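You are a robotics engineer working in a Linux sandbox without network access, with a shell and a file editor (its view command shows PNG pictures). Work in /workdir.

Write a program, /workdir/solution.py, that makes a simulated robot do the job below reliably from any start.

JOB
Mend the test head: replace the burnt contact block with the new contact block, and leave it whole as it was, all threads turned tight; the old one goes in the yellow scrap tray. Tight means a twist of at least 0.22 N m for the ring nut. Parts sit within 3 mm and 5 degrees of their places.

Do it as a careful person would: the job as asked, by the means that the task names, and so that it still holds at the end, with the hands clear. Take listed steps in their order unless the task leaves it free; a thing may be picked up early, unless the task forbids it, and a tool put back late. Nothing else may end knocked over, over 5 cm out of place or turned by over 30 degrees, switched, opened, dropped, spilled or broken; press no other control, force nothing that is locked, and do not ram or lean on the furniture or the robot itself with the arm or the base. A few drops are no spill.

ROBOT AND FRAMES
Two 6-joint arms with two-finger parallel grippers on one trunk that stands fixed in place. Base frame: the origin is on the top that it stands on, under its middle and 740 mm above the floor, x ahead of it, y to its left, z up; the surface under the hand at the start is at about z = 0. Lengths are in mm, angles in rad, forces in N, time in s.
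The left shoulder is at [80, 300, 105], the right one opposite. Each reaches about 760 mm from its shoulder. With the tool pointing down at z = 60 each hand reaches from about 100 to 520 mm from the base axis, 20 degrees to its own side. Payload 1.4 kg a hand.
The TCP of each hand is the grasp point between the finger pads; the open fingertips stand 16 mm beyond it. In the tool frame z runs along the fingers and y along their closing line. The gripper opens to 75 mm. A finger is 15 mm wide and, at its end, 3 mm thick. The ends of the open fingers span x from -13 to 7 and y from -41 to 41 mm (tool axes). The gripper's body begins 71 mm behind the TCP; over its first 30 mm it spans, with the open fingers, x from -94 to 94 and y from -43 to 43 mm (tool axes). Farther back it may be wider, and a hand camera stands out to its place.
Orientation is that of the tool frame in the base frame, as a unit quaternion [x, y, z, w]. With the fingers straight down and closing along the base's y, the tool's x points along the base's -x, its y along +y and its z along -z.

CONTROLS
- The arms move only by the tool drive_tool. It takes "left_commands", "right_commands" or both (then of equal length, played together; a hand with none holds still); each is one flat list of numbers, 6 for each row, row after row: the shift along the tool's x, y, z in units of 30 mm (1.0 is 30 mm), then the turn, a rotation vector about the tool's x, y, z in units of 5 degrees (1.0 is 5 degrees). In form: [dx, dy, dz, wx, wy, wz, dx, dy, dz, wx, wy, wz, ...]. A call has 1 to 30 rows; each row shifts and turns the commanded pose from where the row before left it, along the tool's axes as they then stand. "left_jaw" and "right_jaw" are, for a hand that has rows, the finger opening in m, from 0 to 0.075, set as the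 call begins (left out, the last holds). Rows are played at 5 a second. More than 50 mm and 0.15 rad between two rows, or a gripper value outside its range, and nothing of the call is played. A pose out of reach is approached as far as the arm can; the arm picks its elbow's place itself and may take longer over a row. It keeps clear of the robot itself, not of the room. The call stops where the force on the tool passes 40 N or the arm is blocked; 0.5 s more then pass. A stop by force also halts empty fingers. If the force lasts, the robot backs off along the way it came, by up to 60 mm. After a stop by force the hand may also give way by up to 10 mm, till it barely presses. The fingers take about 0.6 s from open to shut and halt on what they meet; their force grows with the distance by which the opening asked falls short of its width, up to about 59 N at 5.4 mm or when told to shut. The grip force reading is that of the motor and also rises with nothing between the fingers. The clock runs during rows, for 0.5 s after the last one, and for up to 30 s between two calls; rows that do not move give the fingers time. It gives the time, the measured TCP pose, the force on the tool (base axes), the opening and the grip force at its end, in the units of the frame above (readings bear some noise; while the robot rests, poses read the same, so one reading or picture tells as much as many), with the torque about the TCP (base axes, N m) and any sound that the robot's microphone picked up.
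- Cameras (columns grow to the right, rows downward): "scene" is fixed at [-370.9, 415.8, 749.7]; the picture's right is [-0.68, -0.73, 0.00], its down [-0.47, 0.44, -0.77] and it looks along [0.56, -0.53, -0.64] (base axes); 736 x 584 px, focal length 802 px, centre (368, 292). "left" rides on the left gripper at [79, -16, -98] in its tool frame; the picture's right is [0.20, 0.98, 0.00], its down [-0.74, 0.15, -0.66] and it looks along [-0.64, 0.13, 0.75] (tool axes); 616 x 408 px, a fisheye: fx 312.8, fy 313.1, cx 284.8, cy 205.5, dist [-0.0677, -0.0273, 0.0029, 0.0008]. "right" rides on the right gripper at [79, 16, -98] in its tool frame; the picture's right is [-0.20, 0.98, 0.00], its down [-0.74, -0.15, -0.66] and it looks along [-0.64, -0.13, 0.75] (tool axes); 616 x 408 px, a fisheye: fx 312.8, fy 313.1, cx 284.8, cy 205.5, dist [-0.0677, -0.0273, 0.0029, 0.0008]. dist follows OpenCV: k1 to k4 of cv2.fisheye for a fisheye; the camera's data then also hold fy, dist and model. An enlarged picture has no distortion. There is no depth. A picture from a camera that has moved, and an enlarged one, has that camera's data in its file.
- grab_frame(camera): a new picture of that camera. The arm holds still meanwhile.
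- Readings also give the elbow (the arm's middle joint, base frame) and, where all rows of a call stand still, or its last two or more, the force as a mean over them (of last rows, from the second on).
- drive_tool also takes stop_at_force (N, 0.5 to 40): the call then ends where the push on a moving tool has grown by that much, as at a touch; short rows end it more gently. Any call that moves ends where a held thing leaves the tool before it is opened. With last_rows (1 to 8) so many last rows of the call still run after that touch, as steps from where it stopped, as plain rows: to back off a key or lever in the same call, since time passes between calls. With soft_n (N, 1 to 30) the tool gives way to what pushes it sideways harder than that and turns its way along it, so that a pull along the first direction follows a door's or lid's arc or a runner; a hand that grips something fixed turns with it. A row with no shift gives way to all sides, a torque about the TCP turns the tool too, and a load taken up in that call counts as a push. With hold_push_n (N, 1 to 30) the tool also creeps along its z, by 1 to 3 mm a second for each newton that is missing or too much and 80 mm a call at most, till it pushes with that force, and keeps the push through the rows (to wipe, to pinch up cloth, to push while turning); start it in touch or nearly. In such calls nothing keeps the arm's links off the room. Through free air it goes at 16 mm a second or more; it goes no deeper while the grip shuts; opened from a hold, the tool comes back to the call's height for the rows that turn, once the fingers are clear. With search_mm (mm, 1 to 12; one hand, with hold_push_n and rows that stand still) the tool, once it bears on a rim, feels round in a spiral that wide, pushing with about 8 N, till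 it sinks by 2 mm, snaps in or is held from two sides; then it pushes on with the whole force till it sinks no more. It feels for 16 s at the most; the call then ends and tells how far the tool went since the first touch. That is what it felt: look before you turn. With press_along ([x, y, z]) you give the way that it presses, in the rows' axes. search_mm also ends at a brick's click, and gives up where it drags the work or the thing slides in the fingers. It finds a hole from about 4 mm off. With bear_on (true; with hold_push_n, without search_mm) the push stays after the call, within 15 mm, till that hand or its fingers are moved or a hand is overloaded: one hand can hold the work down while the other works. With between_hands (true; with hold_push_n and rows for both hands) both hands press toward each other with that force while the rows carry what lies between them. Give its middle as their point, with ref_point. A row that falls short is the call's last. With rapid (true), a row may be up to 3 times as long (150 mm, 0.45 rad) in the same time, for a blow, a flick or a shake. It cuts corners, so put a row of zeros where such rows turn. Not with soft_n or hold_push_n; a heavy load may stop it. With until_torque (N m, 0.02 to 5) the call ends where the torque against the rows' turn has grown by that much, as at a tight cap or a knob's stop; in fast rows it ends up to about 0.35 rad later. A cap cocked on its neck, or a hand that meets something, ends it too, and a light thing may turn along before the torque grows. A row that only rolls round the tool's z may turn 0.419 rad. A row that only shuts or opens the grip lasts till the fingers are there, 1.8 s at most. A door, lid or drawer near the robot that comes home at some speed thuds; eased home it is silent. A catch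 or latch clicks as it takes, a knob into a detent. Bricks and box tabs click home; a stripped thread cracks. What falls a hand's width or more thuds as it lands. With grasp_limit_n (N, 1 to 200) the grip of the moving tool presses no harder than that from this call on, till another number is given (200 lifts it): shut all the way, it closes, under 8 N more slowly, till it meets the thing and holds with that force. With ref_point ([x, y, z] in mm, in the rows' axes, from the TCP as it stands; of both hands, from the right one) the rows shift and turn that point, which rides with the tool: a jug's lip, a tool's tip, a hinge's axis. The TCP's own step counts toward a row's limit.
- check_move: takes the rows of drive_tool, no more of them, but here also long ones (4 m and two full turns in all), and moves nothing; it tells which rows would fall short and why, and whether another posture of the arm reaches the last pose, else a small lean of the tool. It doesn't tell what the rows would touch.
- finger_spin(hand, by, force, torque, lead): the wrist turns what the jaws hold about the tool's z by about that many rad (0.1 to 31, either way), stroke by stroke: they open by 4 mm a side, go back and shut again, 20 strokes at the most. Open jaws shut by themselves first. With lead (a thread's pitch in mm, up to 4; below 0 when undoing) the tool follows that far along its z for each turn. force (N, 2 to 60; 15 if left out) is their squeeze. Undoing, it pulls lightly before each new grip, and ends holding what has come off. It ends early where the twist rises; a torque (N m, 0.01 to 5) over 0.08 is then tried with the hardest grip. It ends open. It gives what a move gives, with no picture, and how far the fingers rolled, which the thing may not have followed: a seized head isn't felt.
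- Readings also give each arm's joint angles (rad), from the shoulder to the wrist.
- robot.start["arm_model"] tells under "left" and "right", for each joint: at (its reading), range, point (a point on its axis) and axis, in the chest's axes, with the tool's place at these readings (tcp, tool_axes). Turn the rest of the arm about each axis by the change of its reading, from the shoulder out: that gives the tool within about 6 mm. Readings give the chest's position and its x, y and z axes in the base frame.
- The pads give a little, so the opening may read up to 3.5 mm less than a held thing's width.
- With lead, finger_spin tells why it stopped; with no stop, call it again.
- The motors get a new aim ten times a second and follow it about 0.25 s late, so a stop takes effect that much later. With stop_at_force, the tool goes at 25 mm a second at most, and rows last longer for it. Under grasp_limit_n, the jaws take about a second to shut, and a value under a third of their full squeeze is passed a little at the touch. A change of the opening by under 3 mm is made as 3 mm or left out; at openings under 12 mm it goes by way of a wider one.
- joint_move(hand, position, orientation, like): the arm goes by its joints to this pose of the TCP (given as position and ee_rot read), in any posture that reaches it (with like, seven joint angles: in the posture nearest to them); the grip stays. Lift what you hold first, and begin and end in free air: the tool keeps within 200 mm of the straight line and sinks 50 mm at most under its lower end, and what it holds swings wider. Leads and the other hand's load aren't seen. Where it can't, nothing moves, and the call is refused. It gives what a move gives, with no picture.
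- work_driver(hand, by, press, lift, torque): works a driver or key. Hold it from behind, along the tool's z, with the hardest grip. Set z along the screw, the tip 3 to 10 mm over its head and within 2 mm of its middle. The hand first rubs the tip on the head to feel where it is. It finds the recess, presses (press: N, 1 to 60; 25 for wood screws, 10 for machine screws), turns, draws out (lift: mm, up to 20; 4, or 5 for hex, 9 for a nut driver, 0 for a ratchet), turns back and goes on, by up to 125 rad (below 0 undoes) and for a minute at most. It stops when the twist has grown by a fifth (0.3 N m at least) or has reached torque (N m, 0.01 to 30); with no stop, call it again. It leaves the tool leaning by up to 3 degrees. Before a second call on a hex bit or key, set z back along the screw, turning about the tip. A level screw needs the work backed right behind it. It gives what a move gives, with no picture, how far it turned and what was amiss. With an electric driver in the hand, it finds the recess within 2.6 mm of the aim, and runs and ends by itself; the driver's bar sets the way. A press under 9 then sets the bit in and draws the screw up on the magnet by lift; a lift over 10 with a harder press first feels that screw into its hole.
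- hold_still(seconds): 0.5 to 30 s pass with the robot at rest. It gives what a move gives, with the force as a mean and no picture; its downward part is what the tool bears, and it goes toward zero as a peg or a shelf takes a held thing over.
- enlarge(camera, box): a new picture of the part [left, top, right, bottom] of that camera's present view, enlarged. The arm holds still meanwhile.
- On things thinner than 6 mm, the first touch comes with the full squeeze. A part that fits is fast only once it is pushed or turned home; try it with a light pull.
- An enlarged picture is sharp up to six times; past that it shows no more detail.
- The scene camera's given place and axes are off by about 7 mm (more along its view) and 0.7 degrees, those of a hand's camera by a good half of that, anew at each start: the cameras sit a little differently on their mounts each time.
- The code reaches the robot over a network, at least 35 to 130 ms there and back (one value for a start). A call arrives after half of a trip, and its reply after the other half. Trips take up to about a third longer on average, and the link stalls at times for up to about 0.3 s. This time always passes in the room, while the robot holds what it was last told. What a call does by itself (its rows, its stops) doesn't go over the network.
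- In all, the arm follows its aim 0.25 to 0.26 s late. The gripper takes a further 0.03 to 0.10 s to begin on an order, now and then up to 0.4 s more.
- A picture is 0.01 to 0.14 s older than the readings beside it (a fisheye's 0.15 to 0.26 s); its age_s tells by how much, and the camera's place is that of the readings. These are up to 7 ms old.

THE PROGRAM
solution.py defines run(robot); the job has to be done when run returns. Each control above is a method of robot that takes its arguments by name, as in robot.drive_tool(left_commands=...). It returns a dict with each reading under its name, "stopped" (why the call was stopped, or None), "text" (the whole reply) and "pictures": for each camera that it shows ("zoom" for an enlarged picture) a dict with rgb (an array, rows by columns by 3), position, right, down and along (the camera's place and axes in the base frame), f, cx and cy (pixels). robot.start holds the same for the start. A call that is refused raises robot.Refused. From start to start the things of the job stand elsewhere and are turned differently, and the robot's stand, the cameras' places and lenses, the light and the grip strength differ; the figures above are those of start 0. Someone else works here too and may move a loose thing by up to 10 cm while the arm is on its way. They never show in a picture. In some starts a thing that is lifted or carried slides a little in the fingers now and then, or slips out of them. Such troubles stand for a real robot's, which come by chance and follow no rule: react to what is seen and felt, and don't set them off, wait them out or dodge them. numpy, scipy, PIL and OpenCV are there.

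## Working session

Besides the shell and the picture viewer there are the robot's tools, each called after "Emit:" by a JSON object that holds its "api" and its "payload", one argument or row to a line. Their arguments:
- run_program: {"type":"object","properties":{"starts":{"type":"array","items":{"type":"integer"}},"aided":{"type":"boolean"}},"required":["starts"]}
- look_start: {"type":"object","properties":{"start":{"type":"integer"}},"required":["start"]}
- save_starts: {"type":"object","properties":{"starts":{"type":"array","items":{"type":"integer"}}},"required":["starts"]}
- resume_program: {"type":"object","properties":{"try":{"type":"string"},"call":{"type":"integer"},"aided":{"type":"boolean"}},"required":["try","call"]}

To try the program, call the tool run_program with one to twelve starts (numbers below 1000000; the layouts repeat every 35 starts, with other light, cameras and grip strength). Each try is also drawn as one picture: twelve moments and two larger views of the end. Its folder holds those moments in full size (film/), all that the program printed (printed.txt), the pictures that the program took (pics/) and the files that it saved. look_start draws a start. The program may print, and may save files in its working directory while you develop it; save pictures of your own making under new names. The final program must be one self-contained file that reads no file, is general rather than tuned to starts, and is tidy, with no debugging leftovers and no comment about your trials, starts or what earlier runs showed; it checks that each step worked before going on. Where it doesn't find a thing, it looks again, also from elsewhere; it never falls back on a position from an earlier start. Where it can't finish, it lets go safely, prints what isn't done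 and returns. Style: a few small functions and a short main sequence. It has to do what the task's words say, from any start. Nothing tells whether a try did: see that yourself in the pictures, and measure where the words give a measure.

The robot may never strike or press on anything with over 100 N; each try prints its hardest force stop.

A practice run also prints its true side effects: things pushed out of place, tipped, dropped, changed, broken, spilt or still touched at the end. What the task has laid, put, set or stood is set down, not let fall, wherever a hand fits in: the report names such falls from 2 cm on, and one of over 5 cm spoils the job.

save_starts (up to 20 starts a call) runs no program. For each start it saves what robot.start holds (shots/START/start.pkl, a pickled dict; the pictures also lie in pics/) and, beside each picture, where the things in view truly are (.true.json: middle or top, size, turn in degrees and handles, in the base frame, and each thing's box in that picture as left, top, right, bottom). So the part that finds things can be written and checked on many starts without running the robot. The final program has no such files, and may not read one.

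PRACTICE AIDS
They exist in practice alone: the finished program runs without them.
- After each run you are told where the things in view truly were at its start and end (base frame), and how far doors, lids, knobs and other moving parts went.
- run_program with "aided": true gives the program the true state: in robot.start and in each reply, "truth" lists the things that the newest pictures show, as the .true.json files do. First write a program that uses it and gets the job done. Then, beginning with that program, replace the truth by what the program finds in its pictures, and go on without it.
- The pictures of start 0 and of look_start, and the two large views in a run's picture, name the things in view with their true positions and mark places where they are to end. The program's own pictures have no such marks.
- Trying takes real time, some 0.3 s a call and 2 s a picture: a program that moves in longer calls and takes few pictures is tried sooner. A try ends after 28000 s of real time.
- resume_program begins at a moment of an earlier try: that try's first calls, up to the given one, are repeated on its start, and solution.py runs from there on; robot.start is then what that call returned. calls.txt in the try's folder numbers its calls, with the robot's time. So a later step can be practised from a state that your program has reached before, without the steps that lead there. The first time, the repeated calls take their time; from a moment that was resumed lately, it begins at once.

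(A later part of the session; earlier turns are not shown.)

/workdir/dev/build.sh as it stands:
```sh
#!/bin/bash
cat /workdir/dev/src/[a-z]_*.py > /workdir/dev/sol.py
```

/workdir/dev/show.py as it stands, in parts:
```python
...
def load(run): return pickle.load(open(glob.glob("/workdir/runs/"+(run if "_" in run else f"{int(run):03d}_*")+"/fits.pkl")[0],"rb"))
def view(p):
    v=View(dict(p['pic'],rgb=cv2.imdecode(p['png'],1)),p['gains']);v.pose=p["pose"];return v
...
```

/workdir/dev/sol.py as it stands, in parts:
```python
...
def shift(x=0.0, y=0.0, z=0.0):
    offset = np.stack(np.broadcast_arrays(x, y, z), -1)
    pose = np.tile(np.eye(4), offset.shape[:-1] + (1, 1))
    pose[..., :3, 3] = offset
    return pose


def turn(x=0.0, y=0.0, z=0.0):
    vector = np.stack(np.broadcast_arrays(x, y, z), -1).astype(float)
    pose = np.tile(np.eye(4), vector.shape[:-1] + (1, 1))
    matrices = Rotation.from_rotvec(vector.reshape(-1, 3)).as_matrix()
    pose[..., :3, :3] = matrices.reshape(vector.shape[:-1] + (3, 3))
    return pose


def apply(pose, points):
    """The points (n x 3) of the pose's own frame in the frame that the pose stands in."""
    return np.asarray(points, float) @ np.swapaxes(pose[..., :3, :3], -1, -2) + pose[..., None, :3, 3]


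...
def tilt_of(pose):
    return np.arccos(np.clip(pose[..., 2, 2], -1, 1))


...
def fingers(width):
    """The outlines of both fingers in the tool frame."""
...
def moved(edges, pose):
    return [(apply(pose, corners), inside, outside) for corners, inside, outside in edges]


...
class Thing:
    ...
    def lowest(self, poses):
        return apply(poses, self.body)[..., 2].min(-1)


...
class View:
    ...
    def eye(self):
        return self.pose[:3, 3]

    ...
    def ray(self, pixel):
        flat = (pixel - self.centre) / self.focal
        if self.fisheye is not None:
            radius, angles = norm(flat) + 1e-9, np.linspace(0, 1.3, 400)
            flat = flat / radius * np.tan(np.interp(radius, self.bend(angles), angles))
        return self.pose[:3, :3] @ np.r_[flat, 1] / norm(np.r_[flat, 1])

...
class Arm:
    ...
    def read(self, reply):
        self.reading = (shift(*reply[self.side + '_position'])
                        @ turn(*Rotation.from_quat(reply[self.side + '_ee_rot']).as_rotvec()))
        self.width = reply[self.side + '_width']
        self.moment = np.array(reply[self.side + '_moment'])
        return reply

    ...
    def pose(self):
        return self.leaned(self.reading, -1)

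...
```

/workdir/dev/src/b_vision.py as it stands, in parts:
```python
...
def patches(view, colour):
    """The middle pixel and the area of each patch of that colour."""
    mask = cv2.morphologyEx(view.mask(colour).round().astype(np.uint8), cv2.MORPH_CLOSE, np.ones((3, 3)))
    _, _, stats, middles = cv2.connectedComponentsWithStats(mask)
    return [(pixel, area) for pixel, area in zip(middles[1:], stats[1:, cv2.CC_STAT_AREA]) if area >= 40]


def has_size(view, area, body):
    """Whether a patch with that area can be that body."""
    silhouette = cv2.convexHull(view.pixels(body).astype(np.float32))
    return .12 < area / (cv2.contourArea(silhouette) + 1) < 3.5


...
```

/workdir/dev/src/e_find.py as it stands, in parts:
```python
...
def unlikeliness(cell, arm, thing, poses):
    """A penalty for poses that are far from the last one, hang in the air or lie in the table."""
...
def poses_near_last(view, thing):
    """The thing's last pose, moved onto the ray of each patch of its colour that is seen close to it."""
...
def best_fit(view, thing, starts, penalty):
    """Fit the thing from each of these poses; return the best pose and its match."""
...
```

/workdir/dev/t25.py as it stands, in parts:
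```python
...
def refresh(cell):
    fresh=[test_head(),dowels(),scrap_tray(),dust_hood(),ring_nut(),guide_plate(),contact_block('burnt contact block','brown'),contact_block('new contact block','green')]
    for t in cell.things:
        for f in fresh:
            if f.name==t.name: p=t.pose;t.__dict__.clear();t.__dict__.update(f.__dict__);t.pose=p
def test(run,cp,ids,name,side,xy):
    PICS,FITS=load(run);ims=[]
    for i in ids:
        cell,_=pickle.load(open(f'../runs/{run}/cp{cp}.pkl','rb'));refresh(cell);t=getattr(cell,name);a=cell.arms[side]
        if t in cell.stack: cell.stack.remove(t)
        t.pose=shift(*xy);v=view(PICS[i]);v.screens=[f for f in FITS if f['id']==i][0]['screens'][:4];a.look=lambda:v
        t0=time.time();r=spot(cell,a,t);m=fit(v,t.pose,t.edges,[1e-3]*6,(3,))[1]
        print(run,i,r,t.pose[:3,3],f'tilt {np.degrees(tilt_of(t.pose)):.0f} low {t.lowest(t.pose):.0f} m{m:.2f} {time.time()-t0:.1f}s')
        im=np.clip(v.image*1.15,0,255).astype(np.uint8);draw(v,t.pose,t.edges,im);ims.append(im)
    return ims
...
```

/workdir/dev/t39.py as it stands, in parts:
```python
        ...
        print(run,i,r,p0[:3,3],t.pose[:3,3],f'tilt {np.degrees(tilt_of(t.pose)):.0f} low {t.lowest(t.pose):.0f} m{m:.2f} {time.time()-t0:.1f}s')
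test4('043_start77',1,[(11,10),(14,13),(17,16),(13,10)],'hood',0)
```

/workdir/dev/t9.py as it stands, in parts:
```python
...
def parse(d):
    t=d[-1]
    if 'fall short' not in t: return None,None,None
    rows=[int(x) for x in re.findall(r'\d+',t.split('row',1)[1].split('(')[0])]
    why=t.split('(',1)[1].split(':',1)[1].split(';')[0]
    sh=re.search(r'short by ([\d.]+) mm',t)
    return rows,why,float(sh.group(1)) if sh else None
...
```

```bash
cd /workdir/dev; ./build.sh; cat > t40.py <<'E'
from t25 import *
def test4(run,cp,cases,name,side):
    PICS,FITS=load(run);ims=[]
    for i,before in cases:
        cell,_=pickle.load(open(f'../runs/{run}/cp{cp}.pkl','rb'));refresh(cell);t=getattr(cell,name);a=cell.arms[side]
        if t in cell.stack: cell.stack.remove(t)
        t.pose=max([f for f in FITS if f['id']==before and f['edges'][0][1:]==t.edges[0][1:]],key=lambda f:f['match'])['pose']
        v=view(PICS[i])
        sight=apply(t.pose,[(0,0,t.bulk)])[0]-v.eye
        print(i,'pose',t.pose[:3,3].round(),'tilt',np.degrees(tilt_of(t.pose)).round(),'eye',v.eye.round())
        for pixel,area in patches(v,t.colour):
            off=v.ray(pixel)*norm(sight)-sight
            print('  ',pixel.round(),area,off.round(),has_size(v,area,apply(t.pose,t.body)))
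        for p in poses_near_last(v,t):
            print('   fit',best_fit(v,t,[p],lambda q:0)[1])
test4('043_start77',1,[(11,10),(14,13),(17,16),(13,10)],'hood',0)
E
python3 t40.py; python3 show.py 043_start77 3 500 10 11 13 14 16 17
```

```text
11 pose [324. -25.  48.] tilt 135.0 eye [267. 108.  77.]
   [292. 153.] 20574 [ 3. -6. 30.] True
   [537. 271.] 4708 [78. 85. 65.] True
   fit 0.38865456476000765
14 pose [346. -23.  60.] tilt 137.0 eye [246.  76. 116.]
   [298. 134.] 21455 [ 9. -1. 15.] True
   [486. 244.] 5128 [54. 78. 62.] True
   [575. 290.] 347 [ 47. 133.  84.] False
   fit 0.5567224419868441
17 pose [345. -21.  61.] tilt 136.0 eye [289. 115. 102.]
   [366. 124.] 23682 [24. 10.  4.] True
   [505. 315.] 6385 [92. 82. 53.] True
   fit 0.6414048434057581
13 pose [324. -25.  48.] tilt 135.0 eye [376.  30. 237.]
   [293.  70.] 10449 [13. -4. -2.] True
   [450.  91.] 2932 [ 84. -80.  28.] True
   fit 1.0
```

View /workdir/dev/m.png

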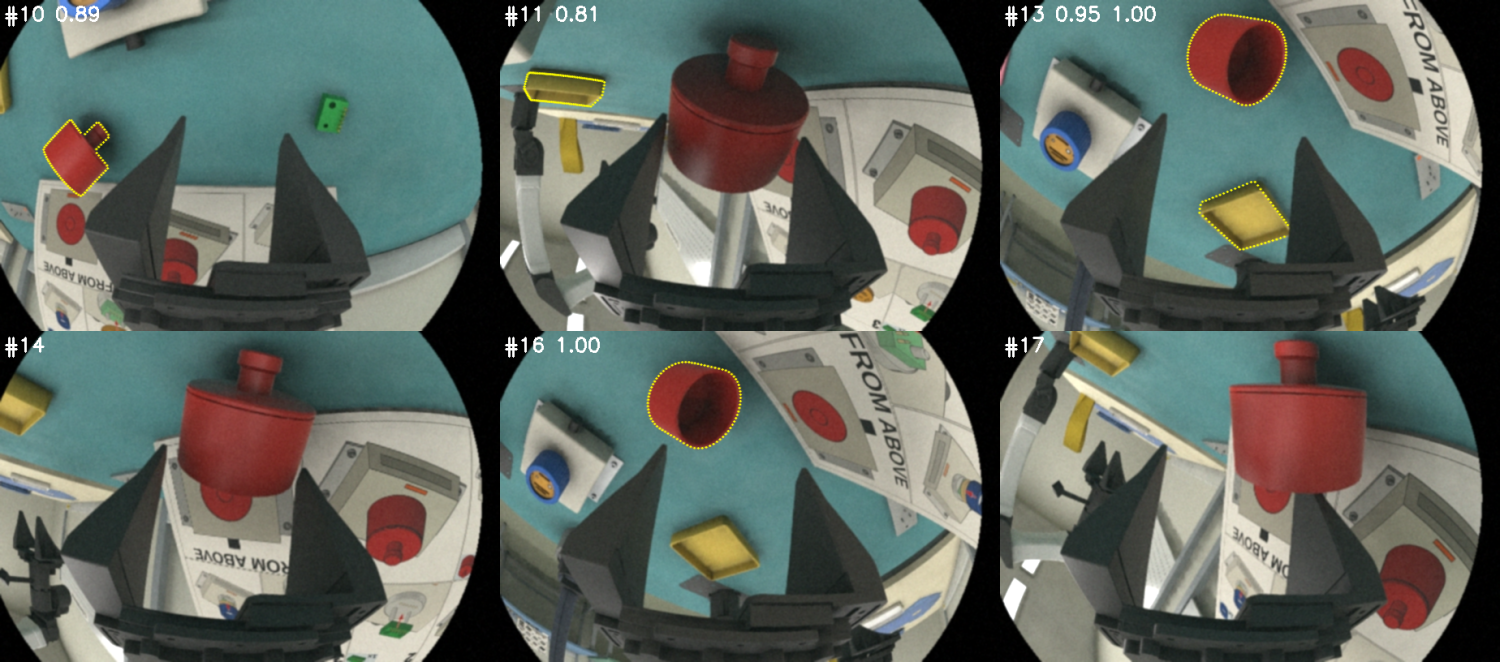

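```bash
cd /workdir/dev; cat > t40.py <<'E'
from t25 import *
def test4(run,cp,cases,name,side):
    PICS,FITS=load(run);ims=[]
    for i,before in cases:
        cell,_=pickle.load(open(f'../runs/{run}/cp{cp}.pkl','rb'));refresh(cell);t=getattr(cell,name);a=cell.arms[side]
        if t in cell.stack: cell.stack.remove(t)
        t.pose=max([f for f in FITS if f['id']==before and f['edges'][0][1:]==t.edges[0][1:]],key=lambda f:f['match'])['pose']
        v=view(PICS[i])
        cam=shift(79,-16*a.outward,-98)@turn(*Rotation.from_matrix(np.array([[.2*a.outward,.98,0],[-.74,.15*a.outward,-.66],[-.64,.13*a.outward,.75]]).T).as_rotvec())
        v.screens=[c for c,_,_ in moved(fingers(t.opening+1),v.pose@inv(cam))]
        sight=apply(t.pose,[(0,0,t.bulk)])[0]-v.eye
        print(i,'pose',t.pose[:3,3].round(),'tilt',np.degrees(tilt_of(t.pose)).round(),'eye',v.eye.round(),norm(sight))
        pixel,area=max(patches(v,t.colour),key=lambda p:p[1])
        for s in (.7,.8,.9,1,1.15):
            p=shift(*(v.ray(pixel)*norm(sight)*s-sight))@t.pose
            q,m=best_fit(v,t,[p],lambda q:0)
            print('   fit',s,round(m,2),(q[:3,3]-t.pose[:3,3]).round(),np.degrees(tilt_of(q)).round(),round(t.lowest(q)),unlikeliness(cell,a,t,q[None]).round(2))
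test4('043_start77',1,[(11,10),(14,13),(17,16),(13,10)],'hood',0)
E
python3 t40.py
```

```text
11 pose [324. -25.  48.] tilt 135.0 eye [267. 108.  77.] 137.06053422103997
   fit 0.7 0.01 [-13.  32.  34.] 135.0 29 [0.3]
   fit 0.8 0.4 [-1. -3. 26.] 136.0 21 [0.3]
   fit 0.9 0.4 [-1. -3. 26.] 136.0 21 [0.3]
   fit 1 0.39 [-1. -3. 26.] 136.0 21 [0.3]
   fit 1.15 0.39 [-1. -4. 26.] 135.0 21 [0.3]
14 pose [346. -23.  60.] tilt 137.0 eye [246.  76. 116.] 145.67740634170266
   fit 0.7 0.23 [-12.  18.  31.] 147.0 32 [0.3]
   fit 0.8 0.29 [-1. 12. 26.] 144.0 28 [0.3]
   fit 0.9 0.57 [ 3.  5. 12.] 137.0 18 [0.2]
   fit 1 0.57 [ 3.  5. 12.] 137.0 18 [0.2]
   fit 1.15 0.56 [ 3.  5. 12.] 137.0 18 [0.2]
17 pose [345. -21.  61.] tilt 136.0 eye [289. 115. 102.] 144.8985688963339
   fit 0.7 0.06 [ 3. 41. 18.] 140.0 22 [0.3]
   fit 0.8 0.34 [20. 28.  5.] 131.0 13 [0.2]
   fit 0.9 0.7 [19. 30.  7.] 139.0 13 [0.1]
   fit 1 0.37 [21. 28.  8.] 140.0 12 [0.1]
   fit 1.15 0.4 [23. 22.  6.] 137.0 12 [0.1]
13 pose [324. -25.  48.] tilt 135.0 eye [376.  30. 237.] 215.50364836694118
   fit 0.7 1.0 [22.  2. 12.] 137.0 6 [0.]
   fit 0.8 1.0 [22.  2. 12.] 137.0 6 [0.]
   fit 0.9 1.0 [22.  2. 12.] 137.0 6 [0.]
   fit 1 1.0 [22.  2. 12.] 137.0 6 [0.]
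   fit 1.15 1.0 [22.  2. 12.] 137.0 6 [0.]
```

```bash
cd /workdir/dev; mkdir -p src_v8try; cp src/*.py src_v8try/; cp src_v7/b_vision.py src_v7/e_find.py src/; diff -r src src_v7; awk 'length>120' src/*.py; ./build.sh; cp sol.py ../solution.py; wc ../solution.py; python3 -c "import ast;ast.parse(open('../solution.py').read())"; rm -rf src_v8; cp -r src src_v8
```

```text
diff -r src/f_steps.py src_v7/f_steps.py
166c166
<     costs = 60 * doubt(radius) + 20 * doubt(radius + 25) + (5 if part.upright else 30) * doubt(130)
---
>     costs = 60 * doubt(radius) + (5 if part.upright else 30) * doubt(130)
 1632  9590 75909 ../solution.py
```

Emit:
{"api": "run_program", "payload": {
  "starts": [93,94,95,96,97,98,99,100,101,102,103,104]
}}

```text
start 93: the program ran to its end; ended at 483 s after 345 calls; force stops 0; side effects: none; picture: runs/044_start93/film.png
truly, at the start (base frame, mm): new contact block middle [195.0, 350.0, 10.0], turned 39.0 degrees; dust hood middle [175.0, 200.0, 66.0], turned -90.0 degrees; yellow scrap tray top [159.0, 11.0, 4.0], turned -62.0 degrees; leaflet middle [403.0, 300.0, 133.0], turned -76.0 degrees; nest plate middle [455.0, -240.0, 9.0], turned -95.0 degrees; antistatic pad middle [155.0, 420.0, 4.0], turned -90.0 degrees; yellow scrap tray middle [159.0, 11.0, 11.0], turned -62.0 degrees
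truly, at the end (base frame, mm): dust hood middle [175.0, 200.0, 66.0], turned -94.0 degrees; ring nut middle [175.0, 200.0, 53.0], turned 18.0 degrees; burnt contact block middle [161.0, 12.0, 14.0], turned -93.0 degrees; yellow scrap tray top [159.0, 11.0, 4.0], turned -62.0 degrees; antistatic pad middle [155.0, 420.0, 4.0], turned -90.0 degrees; leaflet middle [403.0, 300.0, 133.0], turned -76.0 degrees; nest plate middle [455.0, -240.0, 9.0], turned -95.0 degrees
The test head is mended.

start 94: the program ran to its end; ended at 561 s after 384 calls; force stops 0; side effects: none; picture: runs/044_start94/film.png
truly, at the start (base frame, mm): new contact block middle [34.0, -78.0, 10.0], turned -150.0 degrees; dust hood middle [175.0, -200.0, 66.0], turned -90.0 degrees; yellow scrap tray top [189.0, -502.0, 4.0], turned -71.0 degrees; leaflet middle [470.0, -276.0, 133.0], turned -72.0 degrees; yellow scrap tray middle [189.0, -502.0, 11.0], turned -71.0 degrees; antistatic pad middle [155.0, 20.0, 4.0], turned -90.0 degrees; nest plate middle [455.0, -640.0, 9.0], turned -95.0 degrees
truly, at the end (base frame, mm): new contact block middle [175.0, -200.0, 54.0], turned -91.0 degrees; guide plate middle [175.0, -200.0, 62.0], turned -89.0 degrees; dust hood middle [174.0, -201.0, 66.0], turned -89.0 degrees; ring nut middle [175.0, -200.0, 53.0], turned 123.0 degrees; burnt contact block middle [191.0, -503.0, 14.0], turned -101.0 degrees; yellow scrap tray top [189.0, -502.0, 4.0], turned -71.0 degrees; yellow scrap tray middle [189.0, -502.0, 11.0], turned -71.0 degrees; leaflet middle [470.0, -276.0, 133.0], turned -72.0 degrees; nest plate middle [455.0, -640.0, 9.0], turned -95.0 degrees; antistatic pad middle [155.0, 20.0, 4.0], turned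 -90.0 degrees
The test head is mended.

start 95: the program ran to its end; ended at 507 s after 358 calls; force stops 0; side effects: none; picture: runs/044_start95/film.png
truly, at the start (base frame, mm): new contact block middle [333.0, 67.0, 10.0], turned 63.0 degrees; dust hood middle [175.0, 100.0, 66.0], turned -90.0 degrees; yellow scrap tray top [161.0, -155.0, 4.0], turned -69.0 degrees; nest plate middle [455.0, -340.0, 9.0], turned -95.0 degrees; leaflet middle [511.0, 55.0, 133.0], turned -83.0 degrees; antistatic pad middle [155.0, 320.0, 4.0], turned -90.0 degrees; yellow scrap tray middle [161.0, -155.0, 11.0], turned -69.0 degrees
truly, at the end (base frame, mm): dust hood middle [175.0, 100.0, 66.0], turned -90.0 degrees; ring nut middle [175.0, 100.0, 53.0], turned 141.0 degrees; burnt contact block middle [162.0, -157.0, 14.0], turned 113.0 degrees; yellow scrap tray top [161.0, -154.0, 4.0], turned -69.0 degrees; antistatic pad middle [155.0, 320.0, 4.0], turned -90.0 degrees; nest plate middle [455.0, -340.0, 9.0], turned -95.0 degrees; yellow scrap tray middle [161.0, -154.0, 11.0], turned -69.0 degrees
The test head is mended.

start 96: the program ran to its end; ended at 559 s after 372 calls; force stops 0; side effects: none; picture: runs/044_start96/film.png
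truly, at the start (base frame, mm): new contact block middle [280.0, 70.0, 10.0], turned -150.0 degrees; dust hood middle [175.0, 50.0, 66.0], turned -90.0 degrees; yellow scrap tray top [171.0, -193.0, 4.0], turned -100.0 degrees; nest plate middle [455.0, -390.0, 9.0], turned -95.0 degrees; yellow scrap tray middle [171.0, -193.0, 11.0], turned -100.0 degrees; leaflet middle [481.0, -25.0, 133.0], turned -84.0 degrees
truly, at the end (base frame, mm): dust hood middle [175.0, 51.0, 66.0], turned -86.0 degrees; ring nut middle [175.0, 50.0, 53.0], turned 65.0 degrees; burnt contact block middle [173.0, -182.0, 14.0], turned -97.0 degrees; yellow scrap tray top [171.0, -193.0, 4.0], turned -100.0 degrees; antistatic pad middle [155.0, 270.0, 4.0], turned -90.0 degrees; nest plate middle [455.0, -390.0, 9.0], turned -95.0 degrees; yellow scrap tray middle [171.0, -193.0, 11.0], turned -100.0 degrees
Trying again: the guide plate has left the fingers.
Trying again: the ring nut has left the fingers.
The test head is mended.

start 97: the program ran to its end; ended at 478 s after 344 calls; force stops 0; side effects: none; picture: runs/044_start97/film.png
truly, at the start (base frame, mm): new contact block middle [97.0, 133.0, 10.0], turned 121.0 degrees; dust hood middle [175.0, 0.0, 66.0], turned -90.0 degrees; yellow scrap tray top [177.0, -191.0, 4.0], turned -75.0 degrees; yellow scrap tray middle [177.0, -191.0, 11.0], turned -75.0 degrees; nest plate middle [455.0, -440.0, 9.0], turned -95.0 degrees; leaflet middle [482.0, -117.0, 133.0], turned -103.0 degrees; antistatic pad middle [155.0, 220.0, 4.0], turned -90.0 degrees
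truly, at the end (base frame, mm): new contact block middle [175.0, 0.0, 54.0], turned -90.0 degrees; guide plate middle [175.0, 0.0, 62.0], turned -90.0 degrees; dust hood middle [173.0, 0.0, 66.0], turned -90.0 degrees; ring nut middle [175.0, 0.0, 53.0], turned -93.0 degrees; burnt contact block middle [181.0, -191.0, 14.0], turned -78.0 degrees; yellow scrap tray top [177.0, -191.0, 4.0], turned -75.0 degrees; nest plate middle [455.0, -440.0, 9.0], turned -95.0 degrees; antistatic pad middle [155.0, 220.0, 4.0], turned -90.0 degrees; yellow scrap tray middle [177.0, -191.0, 11.0], turned -75.0 degrees; leaflet middle [482.0, -117.0, 133.0], turned -103.0 degrees
The test head is mended.

start 98: the program ran to its end; ended at 541 s after 381 calls; force stops 0; side effects: none; picture: runs/044_start98/film.png
truly, at the start (base frame, mm): new contact block middle [278.0, 185.0, 10.0], turned 92.0 degrees; dust hood middle [175.0, 0.0, 66.0], turned -90.0 degrees; yellow scrap tray top [191.0, -249.0, 4.0], turned -105.0 degrees; nest plate middle [455.0, -440.0, 9.0], turned -95.0 degrees; leaflet middle [482.0, -82.0, 133.0], turned -83.0 degrees; yellow scrap tray middle [191.0, -249.0, 11.0], turned -105.0 degrees; antistatic pad middle [155.0, 220.0, 4.0], turned -90.0 degrees
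truly, at the end (base frame, mm): new contact block middle [175.0, 0.0, 54.0], turned -90.0 degrees; dust hood middle [173.0, -1.0, 66.0], turned -89.0 degrees; burnt contact block middle [191.0, -249.0, 14.0], turned -106.0 degrees; yellow scrap tray top [191.0, -249.0, 4.0], turned -105.0 degrees; yellow scrap tray middle [191.0, -249.0, 11.0], turned -105.0 degrees; nest plate middle [455.0, -440.0, 9.0], turned -95.0 degrees; antistatic pad middle [155.0, 220.0, 4.0], turned -90.0 degrees; leaflet middle [482.0, -82.0, 133.0], turned -83.0 degrees
The test head is mended.

start 99: the program ran to its end; ended at 489 s after 350 calls; force stops 0; side effects: none; picture: runs/044_start99/film.png
truly, at the start (base frame, mm): new contact block middle [62.0, -111.0, 10.0], turned -54.0 degrees; dust hood middle [175.0, -200.0, 66.0], turned -90.0 degrees; leaflet middle [502.0, -242.0, 133.0], turned -101.0 degrees; yellow scrap tray middle [127.0, -419.0, 11.0], turned -88.0 degrees; antistatic pad middle [155.0, 20.0, 4.0], turned -90.0 degrees; nest plate middle [455.0, -640.0, 9.0], turned -95.0 degrees
truly, at the end (base frame, mm): dust hood middle [173.0, -201.0, 66.0], turned -90.0 degrees; burnt contact block middle [127.0, -423.0, 14.0], turned -89.0 degrees; yellow scrap tray top [127.0, -419.0, 4.0], turned -88.0 degrees; yellow scrap tray middle [127.0, -419.0, 11.0], turned -88.0 degrees; nest plate middle [455.0, -640.0, 9.0], turned -95.0 degrees; leaflet middle [502.0, -242.0, 133.0], turned -101.0 degrees; antistatic pad middle [155.0, 20.0, 4.0], turned -90.0 degrees
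Trying again: the guide plate has left the fingers.
The test head is mended.

start 100: the program ran to its end; ended at 559 s after 354 calls; force stops 0; side effects: none; picture: runs/044_start100/film.png
truly, at the start (base frame, mm): new contact block middle [51.0, 135.0, 10.0], turned -173.0 degrees; dust hood middle [175.0, -50.0, 66.0], turned -90.0 degrees; yellow scrap tray top [286.0, -248.0, 4.0], turned -54.0 degrees; yellow scrap tray middle [286.0, -248.0, 11.0], turned -54.0 degrees; antistatic pad middle [155.0, 170.0, 4.0], turned -90.0 degrees; leaflet middle [377.0, 78.0, 133.0], turned -100.0 degrees; nest plate middle [455.0, -490.0, 9.0], turned -95.0 degrees
truly, at the end (base frame, mm): new contact block middle [175.0, -50.0, 54.0], turned -90.0 degrees; guide plate middle [175.0, -49.0, 62.0], turned -92.0 degrees; dust hood middle [176.0, -49.0, 66.0], turned -88.0 degrees; ring nut middle [175.0, -50.0, 53.0], turned 4.0 degrees; burnt contact block middle [286.0, -248.0, 14.0], turned -112.0 degrees; yellow scrap tray top [286.0, -248.0, 4.0], turned -54.0 degrees; yellow scrap tray middle [286.0, -248.0, 11.0], turned -54.0 degrees; nest plate middle [455.0, -490.0, 9.0], turned -95.0 degrees; antistatic pad middle [155.0, 170.0, 4.0], turned -90.0 degrees; leaflet middle [377.0, 78.0, 133.0], turned -100.0 degrees
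The test head is mended.

start 101: the program ran to its end; ended at 504 s after 363 calls; force stops 0; side effects: none; picture: runs/044_start101/film.png
truly, at the start (base frame, mm): new contact block middle [287.0, 139.0, 10.0], turned -26.0 degrees; dust hood middle [175.0, 100.0, 66.0], turned -90.0 degrees; yellow scrap tray top [204.0, -176.0, 4.0], turned -119.0 degrees; nest plate middle [455.0, -340.0, 9.0], turned -95.0 degrees; antistatic pad middle [155.0, 320.0, 4.0], turned -90.0 degrees; yellow scrap tray middle [204.0, -176.0, 11.0], turned -119.0 degrees; leaflet middle [489.0, 55.0, 133.0], turned -77.0 degrees
truly, at the end (base frame, mm): dust hood middle [174.0, 101.0, 66.0], turned -90.0 degrees; ring nut middle [175.0, 100.0, 53.0], turned 39.0 degrees; burnt contact block middle [204.0, -177.0, 14.0], turned 62.0 degrees; yellow scrap tray top [204.0, -176.0, 4.0], turned -119.0 degrees; antistatic pad middle [155.0, 320.0, 4.0], turned -90.0 degrees; nest plate middle [455.0, -340.0, 9.0], turned -95.0 degrees; yellow scrap tray middle [204.0, -176.0, 11.0], turned -119.0 degrees; leaflet middle [489.0, 55.0, 133.0], turned -77.0 degrees
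Trying again: the ring nut has left the fingers.
The test head is mended.

start 102: the program ran to its end; ended at 614 s after 454 calls; force stops 0; side effects: none; picture: runs/044_start102/film.png
truly, at the start (base frame, mm): new contact block middle [264.0, 234.0, 10.0], turned -95.0 degrees; dust hood middle [175.0, 100.0, 66.0], turned -90.0 degrees; nest plate middle [455.0, -340.0, 9.0], turned -95.0 degrees; antistatic pad middle [155.0, 320.0, 4.0], turned -90.0 degrees; yellow scrap tray middle [168.0, -193.0, 11.0], turned -77.0 degrees; leaflet middle [495.0, 81.0, 133.0], turned -81.0 degrees
truly, at the end (base frame, mm): guide plate middle [175.0, 100.0, 62.0], turned -89.0 degrees; dust hood middle [174.0, 102.0, 66.0], turned -91.0 degrees; ring nut middle [175.0, 100.0, 53.0], turned 124.0 degrees; burnt contact block middle [164.0, -193.0, 14.0], turned 75.0 degrees; yellow scrap tray top [168.0, -193.0, 4.0], turned -77.0 degrees; antistatic pad middle [155.0, 320.0, 4.0], turned -90.0 degrees; nest plate middle [455.0, -340.0, 9.0], turned -95.0 degrees; yellow scrap tray middle [168.0, -193.0, 11.0], turned -77.0 degrees; leaflet middle [495.0, 81.0, 133.0], turned -81.0 degrees
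The test head is mended.

start 103: the program ran to its end; ended at 573 s after 413 calls; force stops 0; side effects: none; picture: runs/044_start103/film.png
truly, at the start (base frame, mm): new contact block middle [9.0, 174.0, 18.0], turned 6.0 degrees; dust hood middle [125.0, 50.0, 66.0], turned -90.0 degrees; yellow scrap tray top [133.0, -136.0, 4.0], turned -90.0 degrees; nest plate middle [405.0, -390.0, 9.0], turned -95.0 degrees; leaflet middle [441.0, 39.0, 133.0], turned -72.0 degrees; yellow scrap tray middle [133.0, -136.0, 11.0], turned -90.0 degrees
truly, at the end (base frame, mm): dust hood middle [126.0, 49.0, 66.0], turned -89.0 degrees; ring nut middle [125.0, 50.0, 53.0], turned -142.0 degrees; burnt contact block middle [132.0, -136.0, 14.0], turned -63.0 degrees; yellow scrap tray top [133.0, -136.0, 4.0], turned -90.0 degrees; nest plate middle [405.0, -390.0, 9.0], turned -95.0 degrees; yellow scrap tray middle [133.0, -136.0, 11.0], turned -90.0 degrees; antistatic pad middle [-22.0, 151.0, 4.0], turned -123.0 degrees; leaflet middle [441.0, 39.0, 133.0], turned -72.0 degrees
Trying again: nothing was felt under the new contact block.
The test head is mended.

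start 104: the program ran to its end; ended at 507 s after 353 calls; force stops 0; side effects: none; picture: runs/044_start104/film.png
truly, at the start (base frame, mm): new contact block middle [49.0, 487.0, 14.0], turned 112.0 degrees; dust hood middle [175.0, 200.0, 66.0], turned -90.0 degrees; yellow scrap tray top [206.0, -29.0, 4.0], turned -110.0 degrees; nest plate middle [455.0, -240.0, 9.0], turned -95.0 degrees; leaflet middle [444.0, 265.0, 133.0], turned -91.0 degrees; antistatic pad middle [67.0, 432.0, 4.0], turned -60.0 degrees; yellow scrap tray middle [206.0, -29.0, 11.0], turned -110.0 degrees
truly, at the end (base frame, mm): dust hood middle [175.0, 201.0, 66.0], turned -90.0 degrees; ring nut middle [175.0, 200.0, 53.0], turned -27.0 degrees; burnt contact block middle [207.0, -28.0, 14.0], turned 131.0 degrees; yellow scrap tray top [206.0, -29.0, 4.0], turned -110.0 degrees; antistatic pad middle [67.0, 432.0, 4.0], turned -60.0 degrees; leaflet middle [444.0, 265.0, 133.0], turned -91.0 degrees; nest plate middle [455.0, -240.0, 9.0], turned -95.0 degrees; yellow scrap tray middle [206.0, -29.0, 11.0], turned -110.0 degrees
Trying again: the guide plate has left the fingers.
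The test head is mended.
```

View /workdir/runs/044_start103/film.png

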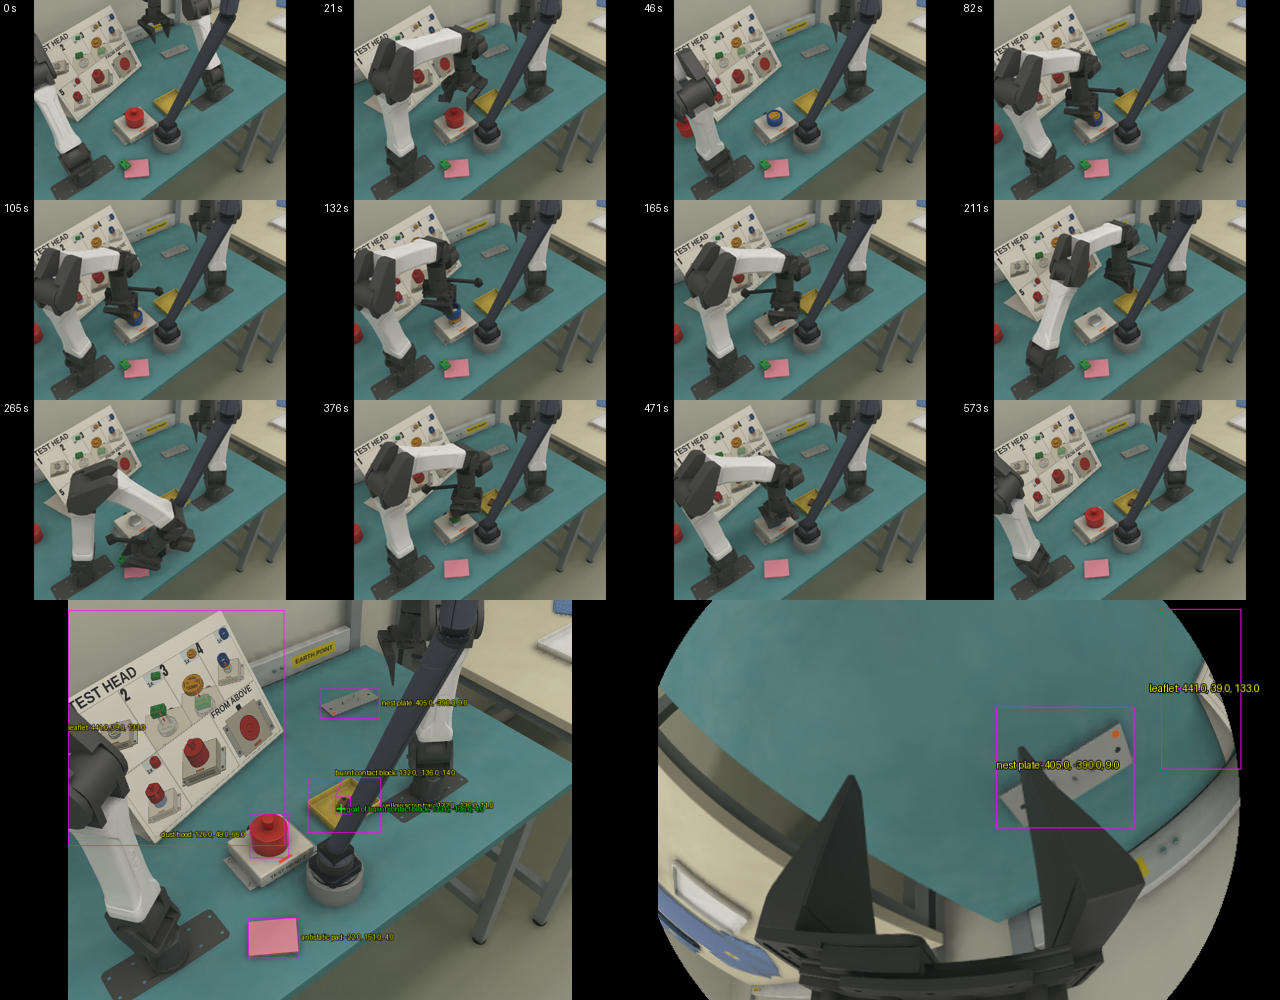

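```bash
cd /workdir/runs/044_start103; ls; ls pics | wc -l; grep -n -i -E "stop|thud|click" calls.txt | cut -c1-200 | head -40; head -c 1500 calls.txt
```

```text
calls.txt
film
film.png
pics
printed.txt
solution.py
94
1 2.5 s drive_tool
2 3.6 s drive_tool
3 3.8 s check_move
4 6.2 s drive_tool
5 7.2 s hold_still
6 7.3 s enlarge
7 8.4 s hold_still
8 8.5 s grab_frame
9 8.7 s check_move
10 11.4 s drive_tool
11 12.4 s hold_still
12 12.5 s enlarge
13 13.7 s hold_still
14 13.8 s grab_frame
15 13.9 s grab_frame
16 15.5 s check_move
17 21.1 s drive_tool
18 22.1 s hold_still
19 22.2 s grab_frame
20 23.5 s drive_tool
21 23.7 s check_move
22 24.0 s check_move
23 27.6 s drive_tool
24 28.6 s hold_still
25 28.6 s grab_frame
26 28.8 s check_move
27 30.0 s drive_tool
28 30.9 s drive_tool
29 31.7 s drive_tool
30 33.1 s drive_tool
31 33.9 s drive_tool
32 34.7 s drive_tool
33 36.8 s drive_tool
34 39.1 s drive_tool
35 39.6 s check_move
36 46.1 s drive_tool
37 50.3 s drive_tool
38 51.4 s hold_still
39 51.4 s grab_frame
40 52.4 s drive_tool
41 54.5 s drive_tool
42 55.6 s drive_tool
43 57.0 s drive_tool
44 58.2 s drive_tool
45 58.6 s check_move
46 59.0 s check_move
47 65.6 s drive_tool
48 69.7 s drive_tool
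49 70.8 s hold_still
50 70.8 s grab_frame
51 71.0 s check_move
52 72.0 s drive_tool
53 72.7 s drive_tool
54 74.1 s drive_tool
55 75.1 s drive_tool
56 75.8 s drive_tool
57 77.6 s drive_tool
58 77.6 s check_move
59 77.7 s check_move
60 77.8 s check_move
61 77.8 s check_move
62 80.6 s drive_tool
63 81.5 s drive_tool
64 83.1 s drive_tool
65 86.0 s drive_tool
66 86.7 s drive_tool
67 87.5 s drive_tool
68 89.8 s drive_tool
69 93.3 s drive_tool
70 94.3 s drive_tool
71 95.8 s drive_tool
72 98.6 s drive_tool
73 99.6 s dr
```

Emit:
{"api": "run_program", "payload": {
  "starts": [106,107,108,109,110,111,112,113,114,115,117,118]
}}

```text
start 106: the program ran to its end; ended at 487 s after 334 calls; force stops 0; side effects: none; picture: runs/045_start106/film.png
truly, at the start (base frame, mm): new contact block middle [22.0, 117.0, 10.0], turned -91.0 degrees; dust hood middle [175.0, 50.0, 66.0], turned -90.0 degrees; nest plate middle [455.0, -390.0, 9.0], turned -95.0 degrees; leaflet middle [471.0, -22.0, 133.0], turned -79.0 degrees; yellow scrap tray middle [106.0, -156.0, 11.0], turned -104.0 degrees
truly, at the end (base frame, mm): dust hood middle [175.0, 52.0, 66.0], turned -91.0 degrees; ring nut middle [175.0, 50.0, 53.0], turned 17.0 degrees; burnt contact block middle [108.0, -158.0, 14.0], turned -70.0 degrees; antistatic pad middle [155.0, 270.0, 4.0], turned -90.0 degrees; nest plate middle [455.0, -390.0, 9.0], turned -95.0 degrees; yellow scrap tray middle [106.0, -156.0, 11.0], turned -104.0 degrees
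The test head is mended.

start 107: the program ran to its end; ended at 476 s after 350 calls; force stops 0; side effects: none; picture: runs/045_start107/film.png
truly, at the start (base frame, mm): new contact block middle [255.0, 145.0, 18.0], turned -82.0 degrees; dust hood middle [175.0, 0.0, 66.0], turned -90.0 degrees; yellow scrap tray top [206.0, -208.0, 4.0], turned -64.0 degrees; antistatic pad middle [240.0, 176.0, 4.0], turned -116.0 degrees; nest plate middle [455.0, -440.0, 9.0], turned -95.0 degrees; yellow scrap tray middle [206.0, -208.0, 11.0], turned -64.0 degrees; leaflet middle [495.0, 28.0, 133.0], turned -77.0 degrees
truly, at the end (base frame, mm): dust hood middle [174.0, 1.0, 66.0], turned -93.0 degrees; ring nut middle [175.0, 0.0, 53.0], turned 10.0 degrees; burnt contact block middle [211.0, -208.0, 14.0], turned -93.0 degrees; yellow scrap tray top [206.0, -208.0, 4.0], turned -64.0 degrees; nest plate middle [455.0, -440.0, 9.0], turned -95.0 degrees; yellow scrap tray middle [206.0, -208.0, 11.0], turned -64.0 degrees; antistatic pad middle [239.0, 176.0, 4.0], turned -116.0 degrees
Trying again: the ring nut has left the fingers.
The test head is mended.

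start 108: the program ran to its end; ended at 498 s after 353 calls; force stops 0; side effects: none; picture: runs/045_start108/film.png
truly, at the start (base frame, mm): new contact block middle [186.0, -59.0, 10.0], turned 54.0 degrees; dust hood middle [175.0, 100.0, 66.0], turned -90.0 degrees; yellow scrap tray top [225.0, -195.0, 4.0], turned -68.0 degrees; nest plate middle [455.0, -340.0, 9.0], turned -95.0 degrees; antistatic pad middle [155.0, 320.0, 4.0], turned -90.0 degrees; yellow scrap tray middle [225.0, -195.0, 11.0], turned -68.0 degrees; leaflet middle [415.0, 82.0, 133.0], turned -93.0 degrees
truly, at the end (base frame, mm): dust hood middle [174.0, 102.0, 66.0], turned -90.0 degrees; ring nut middle [175.0, 100.0, 53.0], turned 40.0 degrees; burnt contact block middle [230.0, -199.0, 14.0], turned 172.0 degrees; yellow scrap tray top [225.0, -195.0, 4.0], turned -68.0 degrees; antistatic pad middle [155.0, 320.0, 4.0], turned -90.0 degrees; nest plate middle [455.0, -340.0, 9.0], turned -95.0 degrees; yellow scrap tray middle [225.0, -195.0, 11.0], turned -68.0 degrees; leaflet middle [415.0, 82.0, 133.0], turned -93.0 degrees
The test head is mended.

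start 109: the program ran to its end; ended at 468 s after 361 calls; force stops 0; side effects: none; picture: runs/045_start109/film.png
truly, at the start (base frame, mm): new contact block middle [58.0, 115.0, 10.0], turned -30.0 degrees; dust hood middle [175.0, 200.0, 66.0], turned -90.0 degrees; yellow scrap tray top [218.0, -66.0, 4.0], turned -69.0 degrees; nest plate middle [455.0, -240.0, 9.0], turned -95.0 degrees; leaflet middle [430.0, 196.0, 133.0], turned -87.0 degrees; antistatic pad middle [155.0, 420.0, 4.0], turned -90.0 degrees; yellow scrap tray middle [218.0, -66.0, 11.0], turned -69.0 degrees
truly, at the end (base frame, mm): dust hood middle [175.0, 200.0, 66.0], turned -90.0 degrees; ring nut middle [175.0, 200.0, 53.0], turned -115.0 degrees; burnt contact block middle [219.0, -65.0, 14.0], turned -69.0 degrees; yellow scrap tray top [218.0, -66.0, 4.0], turned -69.0 degrees; antistatic pad middle [155.0, 420.0, 4.0], turned -90.0 degrees; leaflet middle [430.0, 196.0, 133.0], turned -87.0 degrees; nest plate middle [455.0, -240.0, 9.0], turned -95.0 degrees; yellow scrap tray middle [218.0, -66.0, 11.0], turned -69.0 degrees
The test head is mended.

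start 110: the program ran to its end; ended at 519 s after 376 calls; force stops 0; side effects: none; picture: runs/045_start110/film.png
truly, at the start (base frame, mm): new contact block middle [263.0, 201.0, 10.0], turned -27.0 degrees; dust hood middle [175.0, 100.0, 66.0], turned -90.0 degrees; yellow scrap tray top [195.0, -159.0, 4.0], turned -52.0 degrees; nest plate middle [455.0, -340.0, 9.0], turned -95.0 degrees; leaflet middle [472.0, 56.0, 133.0], turned -105.0 degrees; antistatic pad middle [155.0, 320.0, 4.0], turned -90.0 degrees; yellow scrap tray middle [195.0, -159.0, 11.0], turned -52.0 degrees
truly, at the end (base frame, mm): dust hood middle [175.0, 103.0, 66.0], turned -90.0 degrees; ring nut middle [175.0, 100.0, 53.0], turned -113.0 degrees; burnt contact block middle [198.0, -156.0, 14.0], turned 68.0 degrees; yellow scrap tray top [195.0, -159.0, 4.0], turned -52.0 degrees; antistatic pad middle [155.0, 320.0, 4.0], turned -90.0 degrees; nest plate middle [455.0, -340.0, 9.0], turned -95.0 degrees; yellow scrap tray middle [195.0, -159.0, 11.0], turned -52.0 degrees; leaflet middle [472.0, 56.0, 133.0], turned -105.0 degrees
Trying again: the guide plate has left the fingers.
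The test head is mended.

start 111: the program ran to its end; ended at 586 s after 372 calls; force stops 0; side effects: none; picture: runs/045_start111/film.png
truly, at the start (base frame, mm): new contact block middle [229.0, 99.0, 10.0], turned 91.0 degrees; dust hood middle [175.0, -50.0, 66.0], turned -90.0 degrees; yellow scrap tray top [341.0, -276.0, 4.0], turned -87.0 degrees; yellow scrap tray middle [341.0, -276.0, 11.0], turned -87.0 degrees; nest plate middle [455.0, -490.0, 9.0], turned -95.0 degrees; antistatic pad middle [155.0, 170.0, 4.0], turned -90.0 degrees; leaflet middle [411.0, 48.0, 133.0], turned -105.0 degrees
truly, at the end (base frame, mm): new contact block middle [175.0, -50.0, 54.0], turned -90.0 degrees; guide plate middle [175.0, -50.0, 62.0], turned -90.0 degrees; dust hood middle [175.0, -52.0, 66.0], turned -90.0 degrees; ring nut middle [175.0, -50.0, 53.0], turned 22.0 degrees; burnt contact block middle [339.0, -277.0, 14.0], turned -117.0 degrees; yellow scrap tray top [341.0, -276.0, 4.0], turned -87.0 degrees; yellow scrap tray middle [341.0, -276.0, 11.0], turned -87.0 degrees; nest plate middle [455.0, -490.0, 9.0], turned -95.0 degrees; antistatic pad middle [155.0, 170.0, 4.0], turned -90.0 degrees; leaflet middle [411.0, 48.0, 133.0], turned -105.0 degrees
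Trying again: the guide plate is no longer there.
The test head is mended.

start 112: the program ran to its end; ended at 519 s after 352 calls; force stops 0; side effects: none; picture: runs/045_start112/film.png
truly, at the start (base frame, mm): new contact block middle [333.0, 256.0, 10.0], turned 166.0 degrees; dust hood middle [175.0, 100.0, 66.0], turned -90.0 degrees; yellow scrap tray top [181.0, -167.0, 4.0], turned -107.0 degrees; nest plate middle [455.0, -340.0, 9.0], turned -95.0 degrees; leaflet middle [499.0, 51.0, 133.0], turned -98.0 degrees; antistatic pad middle [155.0, 320.0, 4.0], turned -90.0 degrees; yellow scrap tray middle [181.0, -167.0, 11.0], turned -107.0 degrees
truly, at the end (base frame, mm): dust hood middle [174.0, 102.0, 66.0], turned -89.0 degrees; burnt contact block middle [185.0, -168.0, 14.0], turned -75.0 degrees; yellow scrap tray top [181.0, -167.0, 4.0], turned -107.0 degrees; antistatic pad middle [155.0, 320.0, 4.0], turned -90.0 degrees; nest plate middle [455.0, -340.0, 9.0], turned -95.0 degrees; yellow scrap tray middle [181.0, -167.0, 11.0], turned -107.0 degrees; leaflet middle [499.0, 51.0, 133.0], turned -98.0 degrees
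The test head is mended.

start 113: the program ran to its end; ended at 518 s after 387 calls; force stops 0; side effects: none; picture: runs/045_start113/film.png
truly, at the start (base frame, mm): new contact block middle [179.0, -82.0, 10.0], turned -50.0 degrees; dust hood middle [175.0, -200.0, 66.0], turned -90.0 degrees; leaflet middle [487.0, -282.0, 133.0], turned -98.0 degrees; antistatic pad middle [155.0, 20.0, 4.0], turned -90.0 degrees; yellow scrap tray middle [141.0, -484.0, 11.0], turned -122.0 degrees; nest plate middle [455.0, -640.0, 9.0], turned -95.0 degrees
truly, at the end (base frame, mm): dust hood middle [174.0, -201.0, 66.0], turned -89.0 degrees; burnt contact block middle [142.0, -483.0, 14.0], turned -118.0 degrees; yellow scrap tray top [141.0, -484.0, 4.0], turned -122.0 degrees; yellow scrap tray middle [141.0, -484.0, 11.0], turned -122.0 degrees; leaflet middle [487.0, -282.0, 133.0], turned -98.0 degrees; nest plate middle [455.0, -640.0, 9.0], turned -95.0 degrees; antistatic pad middle [155.0, 20.0, 4.0], turned -90.0 degrees
Trying again: the fingers did not close on the new contact block.
The test head is mended.

start 114: the program ran to its end; ended at 482 s after 327 calls; force stops 0; side effects: none; picture: runs/045_start114/film.png
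truly, at the start (base frame, mm): new contact block middle [239.0, 312.0, 10.0], turned -120.0 degrees; dust hood middle [175.0, 100.0, 66.0], turned -90.0 degrees; yellow scrap tray top [151.0, -96.0, 4.0], turned -92.0 degrees; nest plate middle [455.0, -340.0, 9.0], turned -95.0 degrees; antistatic pad middle [155.0, 320.0, 4.0], turned -90.0 degrees; leaflet middle [440.0, 98.0, 133.0], turned -94.0 degrees; yellow scrap tray middle [151.0, -96.0, 11.0], turned -92.0 degrees
truly, at the end (base frame, mm): dust hood middle [175.0, 102.0, 66.0], turned -90.0 degrees; ring nut middle [175.0, 100.0, 53.0], turned -42.0 degrees; burnt contact block middle [155.0, -95.0, 14.0], turned -155.0 degrees; yellow scrap tray top [151.0, -96.0, 4.0], turned -92.0 degrees; antistatic pad middle [155.0, 320.0, 4.0], turned -90.0 degrees; nest plate middle [455.0, -340.0, 9.0], turned -95.0 degrees; yellow scrap tray middle [151.0, -96.0, 11.0], turned -92.0 degrees; leaflet middle [440.0, 98.0, 133.0], turned -94.0 degrees
The test head is mended.

start 115: the program ran to its end; ended at 495 s after 341 calls; force stops 0; side effects: none; picture: runs/045_start115/film.png
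truly, at the start (base frame, mm): new contact block middle [310.0, 104.0, 10.0], turned 108.0 degrees; dust hood middle [175.0, 100.0, 66.0], turned -90.0 degrees; yellow scrap tray top [157.0, -92.0, 4.0], turned -104.0 degrees; nest plate middle [455.0, -340.0, 9.0], turned -95.0 degrees; antistatic pad middle [155.0, 320.0, 4.0], turned -90.0 degrees; leaflet middle [500.0, 23.0, 133.0], turned -105.0 degrees; yellow scrap tray middle [157.0, -92.0, 11.0], turned -104.0 degrees
truly, at the end (base frame, mm): dust hood middle [175.0, 101.0, 66.0], turned -88.0 degrees; ring nut middle [175.0, 100.0, 53.0], turned 119.0 degrees; burnt contact block middle [158.0, -91.0, 14.0], turned 18.0 degrees; yellow scrap tray top [157.0, -92.0, 4.0], turned -104.0 degrees; antistatic pad middle [155.0, 320.0, 4.0], turned -90.0 degrees; nest plate middle [455.0, -340.0, 9.0], turned -95.0 degrees; yellow scrap tray middle [157.0, -92.0, 11.0], turned -104.0 degrees
The test head is mended.

start 117: the program ran to its end; ended at 686 s after 526 calls; force stops 0; side effects: none; picture: runs/045_start117/film.png
truly, at the start (base frame, mm): new contact block middle [103.0, 509.0, 10.0], turned -152.0 degrees; dust hood middle [175.0, 200.0, 66.0], turned -90.0 degrees; yellow scrap tray top [254.0, -67.0, 4.0], turned -108.0 degrees; nest plate middle [455.0, -240.0, 9.0], turned -95.0 degrees; leaflet middle [449.0, 292.0, 133.0], turned -74.0 degrees; antistatic pad middle [155.0, 420.0, 4.0], turned -90.0 degrees; yellow scrap tray middle [254.0, -67.0, 11.0], turned -108.0 degrees
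truly, at the end (base frame, mm): dust hood middle [174.0, 200.0, 66.0], turned -89.0 degrees; ring nut middle [175.0, 200.0, 53.0], turned -162.0 degrees; burnt contact block middle [258.0, -69.0, 14.0], turned 14.0 degrees; yellow scrap tray top [254.0, -67.0, 4.0], turned -108.0 degrees; antistatic pad middle [153.0, 420.0, 4.0], turned -91.0 degrees; leaflet middle [449.0, 292.0, 133.0], turned -74.0 degrees; nest plate middle [455.0, -240.0, 9.0], turned -95.0 degrees; yellow scrap tray middle [254.0, -67.0, 11.0], turned -108.0 degrees
Trying again: no way was found for the left arm.
The test head is mended.

start 118: the program ran to its end; ended at 476 s after 339 calls; force stops 0; side effects: none; picture: runs/045_start118/film.png
truly, at the start (base frame, mm): new contact block middle [292.0, 0.0, 10.0], turned 90.0 degrees; dust hood middle [175.0, 0.0, 66.0], turned -90.0 degrees; yellow scrap tray top [253.0, -268.0, 4.0], turned -90.0 degrees; yellow scrap tray middle [253.0, -268.0, 11.0], turned -90.0 degrees; nest plate middle [455.0, -440.0, 9.0], turned -95.0 degrees; antistatic pad middle [155.0, 220.0, 4.0], turned -90.0 degrees; leaflet middle [460.0, -2.0, 133.0], turned -87.0 degrees
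truly, at the end (base frame, mm): dust hood middle [174.0, 1.0, 66.0], turned -90.0 degrees; ring nut middle [175.0, 0.0, 53.0], turned -145.0 degrees; burnt contact block middle [250.0, -270.0, 14.0], turned -121.0 degrees; yellow scrap tray top [253.0, -268.0, 4.0], turned -90.0 degrees; yellow scrap tray middle [253.0, -268.0, 11.0], turned -90.0 degrees; nest plate middle [455.0, -440.0, 9.0], turned -95.0 degrees; antistatic pad middle [155.0, 220.0, 4.0], turned -90.0 degrees
The test head is mended.
```

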